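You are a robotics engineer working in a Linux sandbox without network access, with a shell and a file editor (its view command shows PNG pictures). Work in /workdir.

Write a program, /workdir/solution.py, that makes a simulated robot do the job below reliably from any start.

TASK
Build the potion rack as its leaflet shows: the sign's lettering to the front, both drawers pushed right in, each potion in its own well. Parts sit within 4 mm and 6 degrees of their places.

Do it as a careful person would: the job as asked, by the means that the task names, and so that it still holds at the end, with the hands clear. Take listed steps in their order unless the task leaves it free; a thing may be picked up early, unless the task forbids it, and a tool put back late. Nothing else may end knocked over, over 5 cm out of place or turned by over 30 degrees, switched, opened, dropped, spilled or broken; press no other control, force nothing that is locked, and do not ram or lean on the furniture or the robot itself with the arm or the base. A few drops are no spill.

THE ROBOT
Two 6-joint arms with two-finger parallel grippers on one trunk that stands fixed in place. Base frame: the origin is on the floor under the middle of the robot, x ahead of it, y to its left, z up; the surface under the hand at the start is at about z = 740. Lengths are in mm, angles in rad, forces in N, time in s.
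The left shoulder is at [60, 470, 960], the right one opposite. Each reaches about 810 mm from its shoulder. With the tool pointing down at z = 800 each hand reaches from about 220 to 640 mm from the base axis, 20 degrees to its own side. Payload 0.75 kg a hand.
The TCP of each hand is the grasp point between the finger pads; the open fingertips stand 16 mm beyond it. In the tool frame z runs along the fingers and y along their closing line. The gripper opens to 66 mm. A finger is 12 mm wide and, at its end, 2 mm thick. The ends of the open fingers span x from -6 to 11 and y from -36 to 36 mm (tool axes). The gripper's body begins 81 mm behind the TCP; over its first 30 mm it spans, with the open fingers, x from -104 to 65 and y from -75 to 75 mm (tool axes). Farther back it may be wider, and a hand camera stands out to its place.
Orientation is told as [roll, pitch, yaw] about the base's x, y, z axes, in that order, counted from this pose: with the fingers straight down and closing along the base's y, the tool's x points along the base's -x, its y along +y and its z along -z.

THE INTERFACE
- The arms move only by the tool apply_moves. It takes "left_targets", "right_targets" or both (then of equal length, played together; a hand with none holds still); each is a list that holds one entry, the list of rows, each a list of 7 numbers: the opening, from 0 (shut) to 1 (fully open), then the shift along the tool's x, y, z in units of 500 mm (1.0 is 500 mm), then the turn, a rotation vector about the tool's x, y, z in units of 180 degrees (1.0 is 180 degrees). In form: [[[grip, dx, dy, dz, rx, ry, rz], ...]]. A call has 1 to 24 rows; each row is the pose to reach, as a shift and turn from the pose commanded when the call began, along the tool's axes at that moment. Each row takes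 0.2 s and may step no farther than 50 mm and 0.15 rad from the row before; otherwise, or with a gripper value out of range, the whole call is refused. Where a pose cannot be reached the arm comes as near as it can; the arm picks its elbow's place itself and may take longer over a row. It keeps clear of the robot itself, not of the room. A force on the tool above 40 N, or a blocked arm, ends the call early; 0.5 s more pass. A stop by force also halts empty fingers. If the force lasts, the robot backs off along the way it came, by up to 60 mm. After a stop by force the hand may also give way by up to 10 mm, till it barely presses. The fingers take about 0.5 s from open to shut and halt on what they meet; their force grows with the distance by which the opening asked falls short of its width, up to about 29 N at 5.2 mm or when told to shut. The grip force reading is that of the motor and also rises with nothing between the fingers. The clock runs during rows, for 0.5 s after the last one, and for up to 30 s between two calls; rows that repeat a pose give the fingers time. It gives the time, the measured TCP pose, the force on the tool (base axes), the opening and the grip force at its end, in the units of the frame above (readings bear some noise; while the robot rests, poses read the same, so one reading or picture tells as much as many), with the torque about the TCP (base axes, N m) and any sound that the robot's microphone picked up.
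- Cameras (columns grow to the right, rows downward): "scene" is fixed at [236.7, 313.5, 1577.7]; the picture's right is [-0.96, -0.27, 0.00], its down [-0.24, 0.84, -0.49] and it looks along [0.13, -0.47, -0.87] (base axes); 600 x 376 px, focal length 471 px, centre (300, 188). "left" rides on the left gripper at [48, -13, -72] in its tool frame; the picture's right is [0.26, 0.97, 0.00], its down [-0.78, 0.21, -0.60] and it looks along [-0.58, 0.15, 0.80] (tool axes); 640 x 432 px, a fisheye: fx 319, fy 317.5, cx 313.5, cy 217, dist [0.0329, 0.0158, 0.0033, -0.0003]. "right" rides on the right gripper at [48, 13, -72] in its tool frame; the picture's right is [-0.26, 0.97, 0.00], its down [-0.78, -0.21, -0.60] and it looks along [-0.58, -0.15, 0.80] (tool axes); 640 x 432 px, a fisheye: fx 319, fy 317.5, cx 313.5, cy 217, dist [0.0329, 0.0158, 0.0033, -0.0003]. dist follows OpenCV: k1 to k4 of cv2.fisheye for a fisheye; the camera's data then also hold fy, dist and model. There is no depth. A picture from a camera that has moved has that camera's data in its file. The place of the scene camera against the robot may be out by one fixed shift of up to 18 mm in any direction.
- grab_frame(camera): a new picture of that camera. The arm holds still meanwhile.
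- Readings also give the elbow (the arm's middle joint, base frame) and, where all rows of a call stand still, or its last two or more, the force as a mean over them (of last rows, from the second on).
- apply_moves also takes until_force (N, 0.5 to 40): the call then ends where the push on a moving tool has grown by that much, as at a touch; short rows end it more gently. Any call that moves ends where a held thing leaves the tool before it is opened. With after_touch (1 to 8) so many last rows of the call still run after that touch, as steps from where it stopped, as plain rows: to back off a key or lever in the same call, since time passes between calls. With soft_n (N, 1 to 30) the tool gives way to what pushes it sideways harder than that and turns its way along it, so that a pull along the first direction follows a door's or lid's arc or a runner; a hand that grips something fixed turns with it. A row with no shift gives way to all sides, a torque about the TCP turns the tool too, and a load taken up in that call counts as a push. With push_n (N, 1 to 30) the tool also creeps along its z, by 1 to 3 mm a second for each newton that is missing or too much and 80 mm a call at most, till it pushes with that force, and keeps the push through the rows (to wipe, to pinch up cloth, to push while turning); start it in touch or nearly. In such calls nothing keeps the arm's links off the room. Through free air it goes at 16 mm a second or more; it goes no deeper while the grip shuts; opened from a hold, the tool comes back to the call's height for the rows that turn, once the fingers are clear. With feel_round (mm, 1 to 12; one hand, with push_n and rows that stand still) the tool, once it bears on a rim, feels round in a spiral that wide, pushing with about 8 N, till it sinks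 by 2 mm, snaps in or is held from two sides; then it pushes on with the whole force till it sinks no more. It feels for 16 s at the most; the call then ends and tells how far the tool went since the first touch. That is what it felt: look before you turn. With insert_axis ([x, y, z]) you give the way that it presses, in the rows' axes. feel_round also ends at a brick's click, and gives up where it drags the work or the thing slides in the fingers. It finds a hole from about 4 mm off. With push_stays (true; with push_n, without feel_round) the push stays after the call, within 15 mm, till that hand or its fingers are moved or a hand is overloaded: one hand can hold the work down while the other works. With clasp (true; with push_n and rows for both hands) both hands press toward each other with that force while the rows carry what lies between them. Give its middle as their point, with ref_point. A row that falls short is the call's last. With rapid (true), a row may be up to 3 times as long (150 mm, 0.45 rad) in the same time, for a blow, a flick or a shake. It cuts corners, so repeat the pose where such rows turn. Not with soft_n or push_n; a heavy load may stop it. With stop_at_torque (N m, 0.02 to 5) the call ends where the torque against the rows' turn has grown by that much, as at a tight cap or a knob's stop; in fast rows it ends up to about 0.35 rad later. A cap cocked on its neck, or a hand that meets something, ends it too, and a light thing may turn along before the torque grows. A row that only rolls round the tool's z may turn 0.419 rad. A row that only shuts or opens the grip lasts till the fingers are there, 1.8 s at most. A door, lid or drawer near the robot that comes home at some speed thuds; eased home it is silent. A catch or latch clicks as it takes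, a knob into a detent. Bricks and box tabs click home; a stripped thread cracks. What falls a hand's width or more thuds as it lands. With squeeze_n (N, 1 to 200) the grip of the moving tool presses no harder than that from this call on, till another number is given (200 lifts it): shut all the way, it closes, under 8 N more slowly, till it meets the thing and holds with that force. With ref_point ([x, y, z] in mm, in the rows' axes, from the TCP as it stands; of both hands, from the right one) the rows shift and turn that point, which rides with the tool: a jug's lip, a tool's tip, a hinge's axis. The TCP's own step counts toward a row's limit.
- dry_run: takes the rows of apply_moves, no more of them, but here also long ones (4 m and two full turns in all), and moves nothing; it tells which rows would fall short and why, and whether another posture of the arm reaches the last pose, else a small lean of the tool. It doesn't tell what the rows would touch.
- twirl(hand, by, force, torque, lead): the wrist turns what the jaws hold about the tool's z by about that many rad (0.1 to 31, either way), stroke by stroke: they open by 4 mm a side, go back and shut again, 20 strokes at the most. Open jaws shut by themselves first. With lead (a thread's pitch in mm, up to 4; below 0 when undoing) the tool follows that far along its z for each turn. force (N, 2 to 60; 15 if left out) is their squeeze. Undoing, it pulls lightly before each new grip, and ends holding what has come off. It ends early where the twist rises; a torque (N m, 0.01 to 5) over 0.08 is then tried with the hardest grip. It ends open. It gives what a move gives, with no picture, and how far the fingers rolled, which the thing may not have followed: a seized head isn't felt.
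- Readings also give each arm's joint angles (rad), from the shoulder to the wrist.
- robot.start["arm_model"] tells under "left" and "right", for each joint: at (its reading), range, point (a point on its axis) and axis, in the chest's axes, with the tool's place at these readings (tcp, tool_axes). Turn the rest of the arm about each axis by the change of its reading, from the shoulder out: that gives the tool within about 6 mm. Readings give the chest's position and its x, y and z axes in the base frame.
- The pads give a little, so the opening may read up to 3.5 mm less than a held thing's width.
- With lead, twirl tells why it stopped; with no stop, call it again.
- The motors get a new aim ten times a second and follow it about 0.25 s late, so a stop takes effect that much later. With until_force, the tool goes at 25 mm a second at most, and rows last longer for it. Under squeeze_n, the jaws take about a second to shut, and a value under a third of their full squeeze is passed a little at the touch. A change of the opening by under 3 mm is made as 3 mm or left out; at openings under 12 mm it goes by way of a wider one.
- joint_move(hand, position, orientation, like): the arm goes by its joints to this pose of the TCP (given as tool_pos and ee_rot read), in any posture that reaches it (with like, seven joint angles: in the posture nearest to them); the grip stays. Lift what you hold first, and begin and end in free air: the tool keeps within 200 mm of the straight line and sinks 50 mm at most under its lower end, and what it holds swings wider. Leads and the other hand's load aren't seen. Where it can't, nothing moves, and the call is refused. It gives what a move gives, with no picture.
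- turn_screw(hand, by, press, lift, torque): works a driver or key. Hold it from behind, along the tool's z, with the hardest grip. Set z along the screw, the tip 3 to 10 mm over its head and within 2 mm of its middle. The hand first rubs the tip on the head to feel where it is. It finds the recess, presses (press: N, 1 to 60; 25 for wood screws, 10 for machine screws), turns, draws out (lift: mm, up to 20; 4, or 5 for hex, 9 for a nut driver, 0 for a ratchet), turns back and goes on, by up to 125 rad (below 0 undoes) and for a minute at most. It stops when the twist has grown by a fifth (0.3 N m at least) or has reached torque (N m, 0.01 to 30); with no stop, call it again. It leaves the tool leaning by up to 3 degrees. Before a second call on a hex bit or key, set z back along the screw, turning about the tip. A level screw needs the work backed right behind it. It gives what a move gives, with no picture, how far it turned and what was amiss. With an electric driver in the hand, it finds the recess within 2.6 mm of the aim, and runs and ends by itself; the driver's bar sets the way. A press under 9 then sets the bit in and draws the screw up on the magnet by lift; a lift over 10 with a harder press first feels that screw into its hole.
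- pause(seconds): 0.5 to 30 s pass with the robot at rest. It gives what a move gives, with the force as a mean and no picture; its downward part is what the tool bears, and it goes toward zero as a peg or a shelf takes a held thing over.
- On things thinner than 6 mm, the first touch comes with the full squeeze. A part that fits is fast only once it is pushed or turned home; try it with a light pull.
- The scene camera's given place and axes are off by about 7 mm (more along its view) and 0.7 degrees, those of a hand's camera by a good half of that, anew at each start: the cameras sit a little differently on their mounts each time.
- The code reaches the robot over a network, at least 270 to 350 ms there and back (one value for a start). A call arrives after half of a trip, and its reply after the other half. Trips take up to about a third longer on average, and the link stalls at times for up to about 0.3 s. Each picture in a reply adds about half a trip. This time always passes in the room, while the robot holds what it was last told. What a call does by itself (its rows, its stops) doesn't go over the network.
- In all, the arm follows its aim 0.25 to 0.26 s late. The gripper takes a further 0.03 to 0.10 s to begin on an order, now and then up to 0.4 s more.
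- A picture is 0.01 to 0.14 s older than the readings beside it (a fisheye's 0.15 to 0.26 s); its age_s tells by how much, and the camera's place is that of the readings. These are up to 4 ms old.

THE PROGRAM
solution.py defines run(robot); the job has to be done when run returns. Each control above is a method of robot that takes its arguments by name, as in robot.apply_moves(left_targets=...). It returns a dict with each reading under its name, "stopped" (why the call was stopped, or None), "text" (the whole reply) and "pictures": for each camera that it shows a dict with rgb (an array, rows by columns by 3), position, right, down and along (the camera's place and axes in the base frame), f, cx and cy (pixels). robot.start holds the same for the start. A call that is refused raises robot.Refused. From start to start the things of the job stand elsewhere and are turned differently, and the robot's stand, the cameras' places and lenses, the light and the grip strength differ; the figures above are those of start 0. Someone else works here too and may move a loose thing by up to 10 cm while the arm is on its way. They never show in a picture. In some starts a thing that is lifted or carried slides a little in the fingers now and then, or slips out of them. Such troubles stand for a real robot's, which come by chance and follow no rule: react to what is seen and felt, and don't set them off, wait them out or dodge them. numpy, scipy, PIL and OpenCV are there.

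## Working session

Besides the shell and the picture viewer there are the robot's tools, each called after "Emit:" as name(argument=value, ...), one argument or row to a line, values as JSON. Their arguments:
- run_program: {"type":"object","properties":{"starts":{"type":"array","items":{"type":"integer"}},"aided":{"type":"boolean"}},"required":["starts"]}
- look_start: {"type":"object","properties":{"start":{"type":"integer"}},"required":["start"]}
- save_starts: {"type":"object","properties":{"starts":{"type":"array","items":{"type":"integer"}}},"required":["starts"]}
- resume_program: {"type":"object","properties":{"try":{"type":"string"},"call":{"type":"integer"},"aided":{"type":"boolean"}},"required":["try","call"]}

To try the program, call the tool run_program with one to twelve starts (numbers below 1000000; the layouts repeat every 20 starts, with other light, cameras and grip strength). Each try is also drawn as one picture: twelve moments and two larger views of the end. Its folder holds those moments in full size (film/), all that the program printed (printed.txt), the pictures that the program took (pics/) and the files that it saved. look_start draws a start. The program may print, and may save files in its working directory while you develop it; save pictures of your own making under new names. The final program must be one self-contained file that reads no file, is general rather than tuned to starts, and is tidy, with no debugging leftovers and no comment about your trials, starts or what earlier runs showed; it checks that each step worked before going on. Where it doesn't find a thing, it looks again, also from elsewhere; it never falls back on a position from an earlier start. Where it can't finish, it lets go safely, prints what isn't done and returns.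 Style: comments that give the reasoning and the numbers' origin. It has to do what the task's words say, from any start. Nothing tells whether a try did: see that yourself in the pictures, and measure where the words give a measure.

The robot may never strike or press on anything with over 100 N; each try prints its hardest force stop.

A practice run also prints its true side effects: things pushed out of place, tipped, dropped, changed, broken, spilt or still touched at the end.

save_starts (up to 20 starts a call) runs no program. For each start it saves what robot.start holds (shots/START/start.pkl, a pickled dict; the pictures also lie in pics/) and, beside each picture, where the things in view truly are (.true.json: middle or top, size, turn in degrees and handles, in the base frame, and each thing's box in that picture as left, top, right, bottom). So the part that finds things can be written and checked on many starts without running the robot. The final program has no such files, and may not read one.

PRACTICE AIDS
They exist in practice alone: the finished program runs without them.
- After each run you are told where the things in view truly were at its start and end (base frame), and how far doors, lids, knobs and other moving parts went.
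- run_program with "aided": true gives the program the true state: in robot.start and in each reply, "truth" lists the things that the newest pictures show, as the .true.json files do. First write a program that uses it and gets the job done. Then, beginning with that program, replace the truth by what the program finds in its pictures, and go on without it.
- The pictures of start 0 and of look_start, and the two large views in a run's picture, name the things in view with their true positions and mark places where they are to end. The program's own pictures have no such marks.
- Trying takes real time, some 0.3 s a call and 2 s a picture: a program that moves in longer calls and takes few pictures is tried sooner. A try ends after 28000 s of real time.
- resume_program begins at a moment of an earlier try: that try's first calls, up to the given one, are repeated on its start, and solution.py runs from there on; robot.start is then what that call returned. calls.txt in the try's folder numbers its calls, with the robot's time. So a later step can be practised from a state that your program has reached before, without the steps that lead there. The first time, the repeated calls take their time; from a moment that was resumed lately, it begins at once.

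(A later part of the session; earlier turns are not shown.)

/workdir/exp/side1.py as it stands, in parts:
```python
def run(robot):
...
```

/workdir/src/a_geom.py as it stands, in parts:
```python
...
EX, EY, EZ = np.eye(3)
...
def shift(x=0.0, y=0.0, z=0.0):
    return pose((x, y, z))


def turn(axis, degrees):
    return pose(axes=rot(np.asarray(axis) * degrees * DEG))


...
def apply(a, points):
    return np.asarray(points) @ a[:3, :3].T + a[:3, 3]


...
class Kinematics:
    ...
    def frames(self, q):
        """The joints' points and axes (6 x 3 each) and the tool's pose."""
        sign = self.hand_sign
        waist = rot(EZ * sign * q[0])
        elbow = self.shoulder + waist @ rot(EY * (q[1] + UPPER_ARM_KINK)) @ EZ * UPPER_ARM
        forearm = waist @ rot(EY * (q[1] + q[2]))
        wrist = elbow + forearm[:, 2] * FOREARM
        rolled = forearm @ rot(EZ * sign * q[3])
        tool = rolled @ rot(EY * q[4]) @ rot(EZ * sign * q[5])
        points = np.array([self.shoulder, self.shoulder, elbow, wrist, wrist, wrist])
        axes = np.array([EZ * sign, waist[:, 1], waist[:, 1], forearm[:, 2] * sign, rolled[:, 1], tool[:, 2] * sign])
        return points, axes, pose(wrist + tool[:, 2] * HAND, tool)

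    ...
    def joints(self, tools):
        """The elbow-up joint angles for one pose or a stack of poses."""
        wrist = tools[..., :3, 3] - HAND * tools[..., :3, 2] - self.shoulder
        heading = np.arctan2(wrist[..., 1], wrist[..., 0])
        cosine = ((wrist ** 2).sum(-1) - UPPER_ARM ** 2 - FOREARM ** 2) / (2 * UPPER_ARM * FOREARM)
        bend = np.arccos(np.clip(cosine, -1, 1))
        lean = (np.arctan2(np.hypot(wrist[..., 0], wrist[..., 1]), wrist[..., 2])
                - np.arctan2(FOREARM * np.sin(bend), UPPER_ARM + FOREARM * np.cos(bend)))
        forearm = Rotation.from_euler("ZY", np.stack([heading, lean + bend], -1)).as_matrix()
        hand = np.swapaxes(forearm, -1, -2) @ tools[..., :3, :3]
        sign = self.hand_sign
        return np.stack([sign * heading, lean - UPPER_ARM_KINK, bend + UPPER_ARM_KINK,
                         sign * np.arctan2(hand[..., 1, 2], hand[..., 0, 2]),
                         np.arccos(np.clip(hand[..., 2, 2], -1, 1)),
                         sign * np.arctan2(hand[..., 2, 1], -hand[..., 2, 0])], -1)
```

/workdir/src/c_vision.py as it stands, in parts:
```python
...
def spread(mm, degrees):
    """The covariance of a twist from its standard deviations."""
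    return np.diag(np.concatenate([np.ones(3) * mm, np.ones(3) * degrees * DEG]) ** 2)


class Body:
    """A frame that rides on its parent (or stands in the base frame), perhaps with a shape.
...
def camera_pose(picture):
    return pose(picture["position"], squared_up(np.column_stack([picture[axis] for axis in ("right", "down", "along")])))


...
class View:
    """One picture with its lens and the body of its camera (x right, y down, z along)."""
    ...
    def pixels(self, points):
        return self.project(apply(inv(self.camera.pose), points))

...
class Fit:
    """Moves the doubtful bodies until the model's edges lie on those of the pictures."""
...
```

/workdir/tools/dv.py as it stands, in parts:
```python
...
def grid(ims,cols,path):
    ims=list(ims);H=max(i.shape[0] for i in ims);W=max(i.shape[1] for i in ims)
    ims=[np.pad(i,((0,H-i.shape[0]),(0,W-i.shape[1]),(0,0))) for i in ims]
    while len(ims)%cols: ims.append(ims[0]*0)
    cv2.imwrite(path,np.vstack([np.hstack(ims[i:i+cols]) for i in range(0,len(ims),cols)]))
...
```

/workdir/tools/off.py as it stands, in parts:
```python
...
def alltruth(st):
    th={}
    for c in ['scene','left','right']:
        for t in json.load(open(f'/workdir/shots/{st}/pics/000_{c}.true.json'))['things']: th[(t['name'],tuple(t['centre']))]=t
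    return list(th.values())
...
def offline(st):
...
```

```bash
cd /workdir && python3 - <<'E'
p='/workdir/src/a_geom.py';t=open(p).read()
old=t[t.index('        forearm = Rotation.from_euler("ZY"'):t.index('        sign = self.hand_sign\n        return np.stack([sign * heading')]
new='''        (ch, sh), (cp, sp) = ((np.cos(angle), np.sin(angle)) for angle in (heading, lean + bend))
        forearm_axes = np.stack([ch * cp, sh * cp, -sp, -sh, ch, 0 * ch, ch * sp, sh * sp, cp], -1)
        hand = forearm_axes.reshape(*heading.shape, 3, 3) @ tools[..., :3, :3]
'''
t=t.replace(old,new);open(p,'w').write(t)
E
./py tmp/plan.py 7 6 > tmp/o1 & ./py tmp/plan.py 2 4 > tmp/o2; wait; cat tmp/o1 tmp/o2
```

```text
--- start 7 [428.  20.]
left side       1.1  2.0s L 0.1 p[22 0 76] z[ 0 -3 -10] cam[-0 10 -3] str442 -> L 1.1 p[22 0 76] z[ 3  0 -10] cam[-10  0 -3] str522
right side      4.3  1.0s L 0.5 p[ 2 0 78] z[ 0 5 -9] cam[-0 -9 -5] str547 -> L 3.7 p[ 2 0 78] z[ 5 0 -9] cam[-9 0 -5] str587
divider         1.9  0.9s L 1.4 p[-24  0 34] z[ 7 0 -7] cam[-7 0 -7] str398 -> L 0.5 p[-24  0 34] z[ 7 0 -7] cam[-7 0 -7] str487
lower tread     2.1  2.5s L 1.3 p[ 0 20 8] z[ 0  0 -10] cam[ -0 -10 -0] str399 -> L 0.8 p[ 0 20 8] z[ 0 -0 -10] cam[ 0 10 -0] str555
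upper tread NO ROUTE
sign NO ROUTE
left drawer NO ROUTE
right drawer NO ROUTE
blue potion     2.2  3.2s R 0.0 p[ 0 0 21] z[-3 -4 -9] cam[-4 -7 5] str410 -> R 2.2 p[ 0 0 21] z[ 4 2 -9] cam[8 4 5] str554
green potion    2.4  3.2s R 0.3 p[ 0 0 21] z[ 4 -4 -9] cam[ 6 -6 5] str411 -> R 2.1 p[ 0 0 21] z[ 5 0 -9] cam[9 0 5] str545
red potion      2.3  3.0s R 0.0 p[ 0 0 21] z[-4 -2 -9] cam[-8 -4 5] str469 -> R 2.3 p[ 0 0 21] z[ 5 1 -9] cam[8 2 5] str545
yellow potion   2.0  3.0s R 0.0 p[ 0 0 21] z[ 1 -3 -10] cam[ 2 -9 3] str483 -> R 2.0 p[ 0 0 21] z[ 3  0 -10] cam[10 0 3] str545
--- start 6 [528.  20.]
left side       1.1  0.9s L 0.7 p[-22  0 38] z[ 0 -9 -5] cam[-0 5 -9] str502 -> L 0.5 p[-22  0 38] z[ 9 0 -5] cam[-5 0 -9] str474
right side      4.7  0.4s L 0.5 p[ 44  0 105] z[-0 -7 -7] cam[ 0 7 -7] str560 HANDOVER R 0.2 p[-22  0 38] z[ 5 0 -9] cam[-9 0 -5] str550
divider         1.2  0.4s L 0.9 p[-24  0 34] z[ 5 0 -9] cam[-9 0 -5] str503 -> L 0.3 p[-24  0 34] z[ 5 0 -9] cam[-9 0 -5] str558
lower tread NO ROUTE
upper tread NO ROUTE
sign NO ROUTE
left drawer NO ROUTE
right drawer NO ROUTE
blue potion     3.2  2.0s R 0.5 p[ 0 0 21] z[-2 8 -5] cam[ 1 -5 -9] str417 -> R 2.8 p[ 0 0 21] z[ 8 2 -5] cam[-5 -1 -9] str564
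green potion    2.7  2.0s R 0.6 p[ 0 0 21] z[ 9 0 -5] cam[-5 0 -9] str350 -> R 2.1 p[ 0 0 21] z[ 9 0 -5] cam[-5 0 -9] str553
red potion      2.4  2.2s R 0.1 p[ 0 0 21] z[-2 7 -7] cam[-2 7 7] str421 -> R 2.3 p[ 0 0 21] z[ 7 2 -7] cam[7 2 7] str561
yellow potion   2.4  2.2s R 0.1 p[ 0 0 21] z[ 3 -4 -9] cam[ 5 -7 5] str533 -> R 2.3 p[ 0 0 21] z[ 5 1 -9] cam[8 2 5] str549
--- start 2 [ 478. -130.]
left side       4.7  2.8s L 0.4 p[ 44  0 105] z[-0 -7 -7] cam[ 0 7 -7] str533 HANDOVER R 0.3 p[-22  0 38] z[ 5 0 -9] cam[-9 0 -5] str505
right side      6.9  4.1s L 2.2 p[ 44  0 135] z[ 5 0 -9] cam[9 0 5] str534 HANDOVER R 0.7 p[-22  0 38] z[ 9 0 -5] cam[-5 0 -9] str357
divider         5.0  0.8s L 0.2 p[-24  0 34] z[ 7 0 -7] cam[-7 0 -7] str548 HANDOVER R 0.5 p[-12  0 36] z[ 9 0 -5] cam[-5 0 -9] str405
lower tread     2.4  3.0s R 1.6 p[ 0 20 8] z[ -0  0 -10] cam[ 1 -10 -0] str571 -> R 0.8 p[ 0 20 8] z[ 0  0 -10] cam[ -0 -10 -0] str510
upper tread     6.8  2.5s L 1.0 p[0 0 8] z[ 0 -0 -10] cam[ 0 10 -0] str529 SPOT [338.  20.] R 0.7 p[ 0 20 8] z[ 0  0 -10] cam[ -0 -10 -0] str551
sign NO ROUTE
left drawer NO ROUTE
right drawer NO ROUTE
blue potion     2.0  2.3s R 0.0 p[ 0 0 21] z[ -3  0 -10] cam[-10  0  3] str340 -> R 2.0 p[ 0 0 21] z[ 3  0 -10] cam[10 0 3] str537
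green potion    2.2  2.1s R 0.2 p[ 0 0 21] z[-3 4 -9] cam[ 4 -7 -5] str349 -> R 2.0 p[ 0 0 21] z[ 5 -0 -9] cam[-9 0 -5] str466
red potion      2.2  2.3s R 0.2 p[ 0 0 21] z[-3 4 -9] cam[ 4 -7 -5] str369 -> R 2.0 p[ 0 0 21] z[ 5 -0 -9] cam[-9 0 -5] str470
yellow potion   2.9  2.2s R 0.2 p[ 0 0 21] z[ 2 -4 -9] cam[-4 8 -5] str397 -> R 2.7 p[ 0 0 21] z[ 5 -1 -9] cam[-8 2 -5] str450
--- start 4 [478.  70.]
left side       1.2  1.1s L 0.1 p[22 0 76] z[ 0 -3 -10] cam[-0 10 -3] str471 -> L 1.1 p[22 0 76] z[ 3  0 -10] cam[-10  0 -3] str523
right side      3.6  0.7s L 1.3 p[ 2 0 78] z[ 0 5 -9] cam[-0 -9 -5] str566 -> L 2.4 p[ 2 0 78] z[ 5 0 -9] cam[-9 0 -5] str571
divider         3.0  0.5s L 2.7 p[-24  0 34] z[ 5 0 -9] cam[-9 0 -5] str433 -> L 0.3 p[-24  0 34] z[ 5 0 -9] cam[-9 0 -5] str488
lower tread     2.0  1.4s L 1.2 p[ 0 20 8] z[ 0  0 -10] cam[ -0 -10 -0] str415 -> L 0.8 p[ 0 20 8] z[ 0 -0 -10] cam[ 0 10 -0] str551
upper tread NO ROUTE
sign NO ROUTE
left drawer NO ROUTE
right drawer NO ROUTE
blue potion     3.7  2.0s R 0.1 p[ 0 0 21] z[-4 6 -7] cam[-4 6 7] str386 -> R 3.6 p[ 0 0 21] z[ 6 4 -7] cam[6 4 7] str580
green potion    2.3  2.4s R 0.1 p[ 0 0 21] z[ 6 -4 -7] cam[ 6 -4 7] str450 -> R 2.2 p[ 0 0 21] z[ 7 2 -7] cam[7 2 7] str556
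red potion      3.0  2.7s R 0.4 p[ 0 0 21] z[-2 8 -5] cam[ 1 -5 -9] str392 -> R 2.6 p[ 0 0 21] z[ 8 2 -5] cam[-5 -1 -9] str564
yellow potion   2.0  2.5s L 0.1 p[ 0 0 21] z[ 5 -2 -9] cam[-8 4 -5] str554 -> L 2.0 p[ 0 0 21] z[ 5 0 -9] cam[-9 0 -5] str519
```

```bash
cd /workdir && cat > tmp/t.py <<'E'
from off import *
from dv import grid
ims=[]
for st in (7,11,4,8):
    b=offline(st);lf=[t for t in alltruth(st) if 'leaflet' in t['name']][0]
    T=shift(lf['centre'][0],lf['centre'][1],740)@turn(EZ,lf['yaw']+90)
    p=b.robot.start['pictures']['scene'];v=View(p,Body('c',camera_pose(p),doubt=spread(9,.8)))
    Fit([v],b.things,b.things).run()
    im=cv2.resize(p['rgb'][...,::-1].copy(),None,fx=1.5,fy=1.5)
    C=np.array([(-96.5,-210,0),(-96.5,210,0),(37,210,265),(37,-210,265)])
    cv2.polylines(im,[(v.pixels(apply(T,C))*1.5).astype(int)],1,(0,0,255))
    ims.append(im)
grid(ims,2,'tmp/a.png')
E
./py tmp/t.py
```

```text
(no output)
```

View /workdir/tmp/a.png

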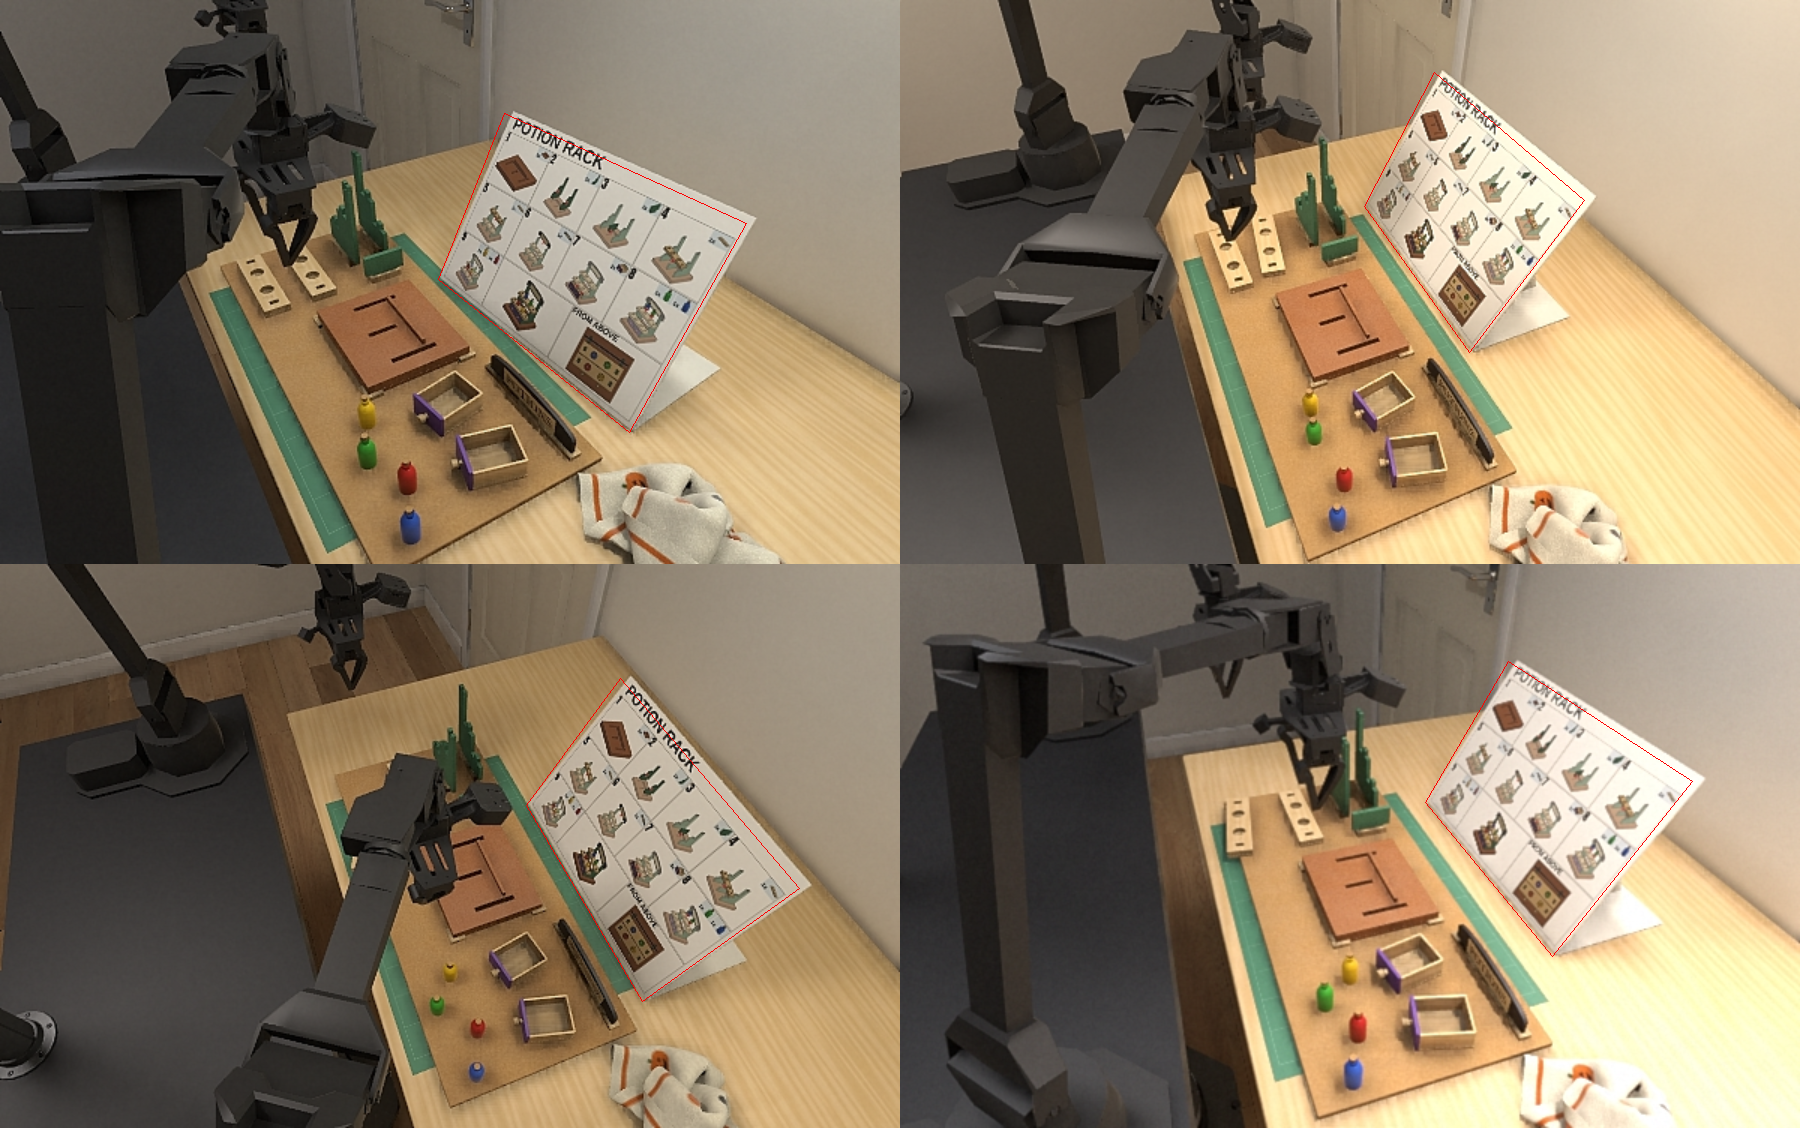

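```bash
cd /workdir && wc -l src/*.py exp/*.py tools/*.py && cat src/a_geom.py src/b_shapes.py
```

```text
  132 src/a_geom.py
  224 src/b_shapes.py
  340 src/c_vision.py
  168 src/d_arm.py
   67 src/e_bench.py
  161 src/f_plan.py
  152 src/g_route.py
   67 src/h_places.py
   19 exp/ctl.py
   39 exp/dev.py
   37 exp/side1.py
   75 tools/ba.py
   12 tools/build.py
   23 tools/dv.py
   14 tools/mont.py
   24 tools/off.py
   17 tools/plot.py
    8 tools/truth.py
   17 tools/vx.py
   71 tools/xlib.py
 1667 total
import functools
import itertools

import cv2
import numpy as np
from scipy.spatial.transform import Rotation

# ----------------------------------------------------------------------------
# Poses (4 x 4 matrices, mm) and the arms' kinematics
# ----------------------------------------------------------------------------

DEG = np.pi / 180
EX, EY, EZ = np.eye(3)
FINGERS_DOWN = np.diag([-1.0, 1.0, -1.0])  # the tool's axes at roll = pitch = yaw = 0


def rot(vector):
    return cv2.Rodrigues(np.asarray(vector, float))[0]


def rotvec(matrix):
    return Rotation.from_matrix(matrix).as_rotvec()


def pose(at=(0, 0, 0), axes=None):
    result = np.eye(4)
    result[:3, 3] = at
    if axes is not None:
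        result[:3, :3] = axes
    return result


def shift(x=0.0, y=0.0, z=0.0):
    return pose((x, y, z))


def turn(axis, degrees):
    return pose(axes=rot(np.asarray(axis) * degrees * DEG))


def inv(a):
    return pose(-a[:3, :3].T @ a[:3, 3], a[:3, :3].T)


def apply(a, points):
    return np.asarray(points) @ a[:3, :3].T + a[:3, 3]


def from_twist(twist):
    """The pose of a shift (mm) and a rotation vector (rad)."""
    return pose(twist[:3], rot(twist[3:]))


def to_twist(a):
    return np.concatenate([a[:3, 3], rotvec(a[:3, :3])])


def apart(a, b):
    """Distance (mm) and angle (degrees) between two poses."""
    twist = to_twist(inv(a) @ b)
    return np.linalg.norm(twist[:3]), np.linalg.norm(twist[3:]) / DEG


def between(a, b, share):
    """The pose that share of the way along the straight line from a to b."""
    return a @ from_twist(to_twist(inv(a) @ b) * share)


def unit(vectors):
    return vectors / (np.linalg.norm(vectors, axis=-1, keepdims=True) + 1e-12)


def squared_up(axes):
    """The rotation nearest to a matrix of rounded axes."""
    left, _, right = np.linalg.svd(axes)
    return left @ right


# Link lengths as they follow from the joints' points in robot.start["arm_model"].
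UPPER_ARM, UPPER_ARM_KINK = np.hypot(300, 60), np.arctan2(60, 300)
FOREARM, HAND = 300.0, 199.8


class Kinematics:
    """Waist, shoulder, elbow, forearm roll, wrist pitch and wrist roll of one arm."""

    def __init__(self, model, chest):
        self.shoulder = np.asarray(chest, float) + model["point"][1]
        self.hand_sign = np.sign(model["axis"][0][2])  # the left arm is the right one's mirror image
        self.limits = np.delete(np.array(model["range"]), 2, axis=0)  # the third joint is a dummy

    def frames(self, q):
        """The joints' points and axes (6 x 3 each) and the tool's pose."""
        sign = self.hand_sign
        waist = rot(EZ * sign * q[0])
        elbow = self.shoulder + waist @ rot(EY * (q[1] + UPPER_ARM_KINK)) @ EZ * UPPER_ARM
        forearm = waist @ rot(EY * (q[1] + q[2]))
        wrist = elbow + forearm[:, 2] * FOREARM
        rolled = forearm @ rot(EZ * sign * q[3])
        tool = rolled @ rot(EY * q[4]) @ rot(EZ * sign * q[5])
        points = np.array([self.shoulder, self.shoulder, elbow, wrist, wrist, wrist])
        axes = np.array([EZ * sign, waist[:, 1], waist[:, 1], forearm[:, 2] * sign, rolled[:, 1], tool[:, 2] * sign])
        return points, axes, pose(wrist + tool[:, 2] * HAND, tool)

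    def tool(self, q):
        return self.frames(q)[2]

    def jacobian(self, q):
        """The tool's twist, in its own axes, for each joint's turn."""
        points, axes, tool = self.frames(q)
        return np.hstack([np.cross(axes, tool[:3, 3] - points) @ tool[:3, :3], axes @ tool[:3, :3]]).T

    def stretch(self, tools):
        """How far the wrist is from the shoulder; the straight arm gives 606 mm."""
        return np.linalg.norm(tools[..., :3, 3] - HAND * tools[..., :3, 2] - self.shoulder, axis=-1)

    def joints(self, tools):
        """The elbow-up joint angles for one pose or a stack of poses."""
        wrist = tools[..., :3, 3] - HAND * tools[..., :3, 2] - self.shoulder
        heading = np.arctan2(wrist[..., 1], wrist[..., 0])
        cosine = ((wrist ** 2).sum(-1) - UPPER_ARM ** 2 - FOREARM ** 2) / (2 * UPPER_ARM * FOREARM)
        bend = np.arccos(np.clip(cosine, -1, 1))
        lean = (np.arctan2(np.hypot(wrist[..., 0], wrist[..., 1]), wrist[..., 2])
                - np.arctan2(FOREARM * np.sin(bend), UPPER_ARM + FOREARM * np.cos(bend)))
        (ch, sh), (cp, sp) = ((np.cos(angle), np.sin(angle)) for angle in (heading, lean + bend))
        forearm_axes = np.stack([ch * cp, sh * cp, -sp, -sh, ch, 0 * ch, ch * sp, sh * sp, cp], -1)
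        hand = forearm_axes.reshape(*heading.shape, 3, 3) @ tools[..., :3, :3]
        sign = self.hand_sign
        return np.stack([sign * heading, lean - UPPER_ARM_KINK, bend + UPPER_ARM_KINK,
                         sign * np.arctan2(hand[..., 1, 2], hand[..., 0, 2]),
                         np.arccos(np.clip(hand[..., 2, 2], -1, 1)),
                         sign * np.arctan2(hand[..., 2, 1], -hand[..., 2, 0])], -1)
from a_geom import *

# ----------------------------------------------------------------------------
# Shapes of the kit and of the gripper, built from convex solids
# ----------------------------------------------------------------------------

# Colours of faces that look up and of upright ones, as the hand cameras show them in neutral
# light. Slots and wells are drawn as flat patches of their own, darker colour.
COLOURS = {
    "board": ((200, 155, 95), (110, 75, 38)),
    "plinth": ((205, 140, 100), (100, 48, 24)),
    "slot": ((62, 32, 20), (62, 32, 20)),
    "green": ((75, 125, 90), (40, 72, 45)),
    "wood": ((230, 195, 135), (145, 105, 60)),
    "hole": ((75, 50, 25), (75, 50, 25)),
    "well": ((135, 103, 62), (135, 103, 62)),
    "purple": ((125, 80, 175), (66, 36, 88)),
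    "sign": ((80, 70, 72), (50, 36, 30)),
    "label": ((200, 165, 95), (165, 125, 65)),
    "cork": ((205, 155, 105), (130, 88, 50)),
    "red potion": ((200, 45, 35), (140, 25, 15)),
    "yellow potion": ((225, 180, 25), (160, 118, 10)),
    "green potion": ((55, 150, 55), (35, 95, 25)),
    "blue potion": ((60, 100, 200), (38, 58, 120)),
    "black": ((45, 42, 40), (35, 32, 30)),
}
MATERIAL = {name: index for index, name in enumerate(COLOURS)}
PATCH = 0.02  # thickness of a flat patch: it only has to win against the face under it


def box(x, y, z, material):
    """A solid is two rings of corners, joined point by point, and a material."""
    ring = [(x[0], y[0]), (x[1], y[0]), (x[1], y[1]), (x[0], y[1])]
    return [(*p, z[0]) for p in ring], [(*p, z[1]) for p in ring], material


def about(middle, width):
    return middle - width / 2, middle + width / 2


def cone(radii, z, material, at=(0, 0), corners=20, phase=0.0):
    angles = (np.arange(corners) + phase) * 2 * np.pi / corners
    ring = np.stack([np.cos(angles), np.sin(angles), 0 * angles], 1)
    return ring * radii[0] + (*at, z[0]), ring * radii[1] + (*at, z[1]), material


def moved(where, solid):
    return apply(where, solid[0]), apply(where, solid[1]), solid[2]


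class Shape:
    """A rigid thing: its faces' planes, for rays and clearances, and sample points along its edges.

    Rough solids hide what lies behind them and are kept clear of, but their edges are not measured.
    """

    def __init__(self, solids, rough=(), spacing=3.0):
        planes, first, materials, corners, edges, wires = [], [], [], [], [], []
        for index, (lower, upper, material) in enumerate([*solids, *rough]):
            count, start = len(lower), len(corners)
            points = np.vstack([lower, upper]).astype(float)
            faces = [list(range(count)), list(range(count, 2 * count))]
            faces += [[k, (k + 1) % count, count + (k + 1) % count, count + k] for k in range(count)]
            first.append(len(planes))
            materials.append(MATERIAL[material])
            corners.extend(points)
            bordering = {}
            for face in faces:
                middle = points[face].mean(0)
                normal = unit(np.cross(points[face] - middle, np.roll(points[face], -1, 0) - middle).sum(0))
                normal *= np.sign(normal @ (middle - points.mean(0)))
                planes.append([*normal, -normal @ middle])
                for pair in zip(face, face[1:] + face[:1]):
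                    bordering.setdefault(tuple(sorted(pair)), []).append(normal)
            for (a, b), normals in bordering.items():
                length = np.linalg.norm(points[a] - points[b])
                wires.extend(np.linspace(points[a], points[b], int(length / 7) + 2))
                samples = int(min(length / spacing, 10 + length / (3 * spacing)) + 0.5) if index < len(solids) else 0
                edges += [(start + a, start + b, (k + 0.5) / samples, index, *normals[0], *normals[1])
                          for k in range(samples)]
        self.planes, self.first = np.array(planes), np.array(first)
        self.materials, self.corners = np.array(materials), np.array(corners)
        self.wires = np.array(wires)[np.unique(np.round(np.array(wires) / 3), axis=0, return_index=True)[1]]
        self.is_rough = np.arange(len(first)) >= len(solids)
        self.low, self.high = self.corners.min(0), self.corners.max(0)
        self.middle, self.radius = (self.low + self.high) / 2, np.linalg.norm(self.high - self.low) / 2
        edges = np.array(edges).reshape(-1, 10)
        self._set_edges(edges)
        self._set_edges(edges[self._showing(edges[:, 3].astype(int))])

    def _set_edges(self, edges):
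        self.edges = edges
        a, b = self.corners[edges[:, 0].astype(int)], self.corners[edges[:, 1].astype(int)]
        self.points, self.tangents = a + (b - a) * edges[:, 2:3], unit(b - a)
        self.normals = edges[:, 4:7], edges[:, 7:10]

    def _showing(self, owners):
        """Drops the seams where two solids of one material merge into a flat face."""
        first, second = self.normals
        filled = np.ones(len(owners), int)
        for a, b in (1, 1), (1, -1), (-1, 1):
            inside = self.gaps(self.points + 0.004 * (a * first + b * second)) < 0
            filled += (inside & (self.materials == self.materials[owners, None])).any(1)
        return filled % 2 == 1

    def gaps(self, points):
        """Each point's distance from each solid (never overrated); below 0 inside it."""
        return np.maximum.reduceat(points @ self.planes[:, :3].T + self.planes[:, 3], self.first, axis=1)

    def cast(self, origin, rays):
        """The depth at which each ray enters the shape, the solid and the face's normal there."""
        slope = rays.astype(np.float32) @ self.planes[:, :3].T.astype(np.float32)
        slope[slope == 0] = 1e-9
        depth = -(self.planes[:, :3] @ origin + self.planes[:, 3]).astype(np.float32) / slope
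        entries = np.where(slope < 0, depth, -np.inf)
        enter = np.maximum.reduceat(entries, self.first, axis=1)
        leave = np.minimum.reduceat(np.where(slope > 0, depth, np.inf), self.first, axis=1)
        enter[(enter > leave) | (enter < 0)] = np.inf
        solid = enter.argmin(1)
        nearest = enter[np.arange(len(rays)), solid]
        return nearest, solid, self.planes[(entries == nearest[:, None]).argmax(1), :3]


# All of the kit's measures were taken from close hand-camera pictures. Every part is described
# as it stands in the finished rack: x to the back, y to the left, z up from its lowest face.

PLAY = 0.8  # by so much slots, holes and wells are wider than what goes into them
PLATE = 8.0  # thickness of the sides and the divider
PLINTH_TOP = 20.0
SIDE_Y, WELL_Y = 66.0, 28.0


def plinth_solids(top=PLINTH_TOP, side_y=SIDE_Y, width=PLATE + PLAY, slot0=-30.4, slot1=40.4, mid0=-35.4, mid1=9.4,
                  rib0=23.0, rib1=28.0, rib_y=58.0):
    patch = top, top + PATCH
    return [box((-80, 80), (-95, 95), (0, top), "plinth"),
            box((rib0, rib1), (-rib_y, rib_y), (top, 30), "plinth"),
            box((mid0, mid1), about(0, width), patch, "slot"),
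            *(box((slot0, slot1), about(y, width), patch, "slot") for y in (-side_y, side_y))]


def side_solids(tab0=-36.0, tab1=34.0, foot=14.0, low=50.0, high=92.0, step=-12.0, post=32.0, peg0=-35.0, peg1=9.0,
                peg=14.0, peg_h=12.0, fork=44.0, fork_w=6.8, fork_z=152.0, plate=PLATE):
    y = about(0, plate)
    return [box((tab0, tab1), y, (0, foot), "green"),
            box((-56, step), y, (foot, low), "green"),
            box((step, post), y, (foot, high), "green"),
            box((post, 56), y, (foot, fork_z), "green"),
            box(about(peg0, peg), y, (low, low + peg_h), "green"),
            box(about(peg1, peg), y, (high, high + peg_h), "green"),
            box((post, fork - fork_w / 2), y, (fork_z, 164), "green"),
            box((fork + fork_w / 2, 56), y, (fork_z, 164), "green")]


def divider_solids(tab0=-22.0, tab1=22.0, foot=14.0, top=49.0, plate=PLATE):
    y = about(0, plate)
    return [box((tab0, tab1), y, (0, foot), "green"), box((-35, 35), y, (foot, top), "green")]


def tread_solids(hole_y=SIDE_Y, hole_l=14.8, hole_w=8.8, well_y=WELL_Y, well_r=11.8):
    patch = 14, 14 + PATCH
    return [box((-21, 21), (-83, 83), (0, 14), "wood"),
            *(box(about(0, hole_l), about(y, hole_w), patch, "hole") for y in (-hole_y, hole_y)),
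            *(cone((well_r, well_r), patch, "well", (0, y), 12) for y in (-well_y, well_y))]


def sign_solids(end=27.0, z1=32.5, z2=37.2, z3=39.2, label_y=55.0, label0=6.0, label1=32.0):
    arch = [(88, 0), (88, end), (78, z1), (52, z2), (26, z3), (0, 40)]
    outline = arch + [(-y, z) for y, z in arch[-2::-1]]
    return [([(-3, y, z) for y, z in outline], [(3, y, z) for y, z in outline], "sign"),
            box((-3 - PATCH, -3), (-label_y, label_y), (label0, label1), "label")]


def drawer_solids(back=42.0, half=28.2, wall=3.0, rim=31.0, front0=-30.0, front1=-25.0, front_y=28.2, front_z=34.0,
                  knob=-43.0, neck=-36.0, knob_r=6.0, neck_r=3.3, knob_z=18.0, floor=3.0):
    forward = shift(z=knob_z) @ turn(EY, 90)
    return [box((front1, back), (-half, wall - half), (0, rim), "wood"),
            box((front1, back), (half - wall, half), (0, rim), "wood"),
            box((back - wall, back), (wall - half, half - wall), (0, rim), "wood"),
            box((front0, front1), (-front_y, front_y), (0, front_z), "purple"),
            moved(forward, cone((knob_r, knob_r), (knob, neck), "wood", corners=14)),
            moved(forward, cone((neck_r, neck_r), (neck, front0), "wood", corners=12)),
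            box((front1, back - wall), (wall - half, half - wall), (0, floor), "well")]


def potion_solids(name, body=11.0, belly=28.0, r1=9.3, z1=33.0, neck=4.8, z2=37.5, z3=44.0, cork=4.6):
    return [cone((body, body), (0, belly), name), cone((body, r1), (belly, z1), name),
            cone((r1, neck), (z1, z2), name), cone((neck, neck), (z2, z3), name, corners=10),
            cone((cork, cork), (z3, 50), "cork", corners=10)]


def board_solids(thick=8.0, x0=-175.0, x1=125.0, y0=-330.0, y1=330.0):
    """The board, with the rails that hold the upright parts and the stops at the plinth's corners."""
    rails = [box(about(x + gap, 5), about(y, length), (0, height), "wood")
             for x, y, length, height, half in ((30, 244, 80, 12, 7), (90, 256, 80, 12, 7), (93, -222, 180, 12, 6))
             for gap in (-half, half)]
    rails += [box(about(60, 52), about(148 + gap, 5), (0, 12), "wood") for gap in (-7, 7)]
    stops = [box(about(x * 73, 28), about(y * 88, 28), (0, 8), "wood") for x in (-1, 1) for y in (-1, 1)]
    return [box((x0, x1), (y0, y1), (-thick, 0), "board")], rails + stops


def surroundings_solids():
    """Room that is left alone, in the rack's frame: the bench, the leaflet's place and a towel's."""
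    leaflet = [box((back, 420), (-480, 480), (z, z), "wood")[0] for back, z in ((140, -9), (205, 270))]
    return [box((-260, 420), (-700, 700), (-60, -9), "wood"), (*leaflet, "wood"), box((40, 240), (-640, -345), (-9, 70), "wood")]


def finger_solids(a0=-0.6, a1=9.3, tip=16.0, i0=-0.3, o0=1.3, b0=-13.2, b1=16.8, i1=3.1, o1=15.9, side=1):
    """One finger in the tool's frame with the gripper shut: the measured wedge and the rough rest."""
    def ring(x, y, z):
        return [(a, side * b, c) for a, b, c in box(x, y, (z, z), "black")[0]]

    end, middle = ring((a0, a1), (i0, o0), tip), ring((b0, b1), (i1, o1), -20)
    knuckle = ring((-27, 27), (5, 27), -50)
    return [(end, middle, "black")], [(middle, knuckle, "black"),
                                      (ring((-31, 33), (5, 29), -50), ring((-31, 33), (5, 29), -81), "black")]


def palm_solids(hand_sign):
    """Crossbar, wrist, the large camera block and the small camera, in the tool's frame."""
    return [box((-36, 26), (-75, 75), (-112, -81), "black"),
            box((-36, 32), (-30, 30), (-225, -112), "black"),
            box((-106, -36), (-34, 34), (-138, -86), "black"),
            box((26, 66), about(13 * hand_sign, 26), (-98, -70), "black")]
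```

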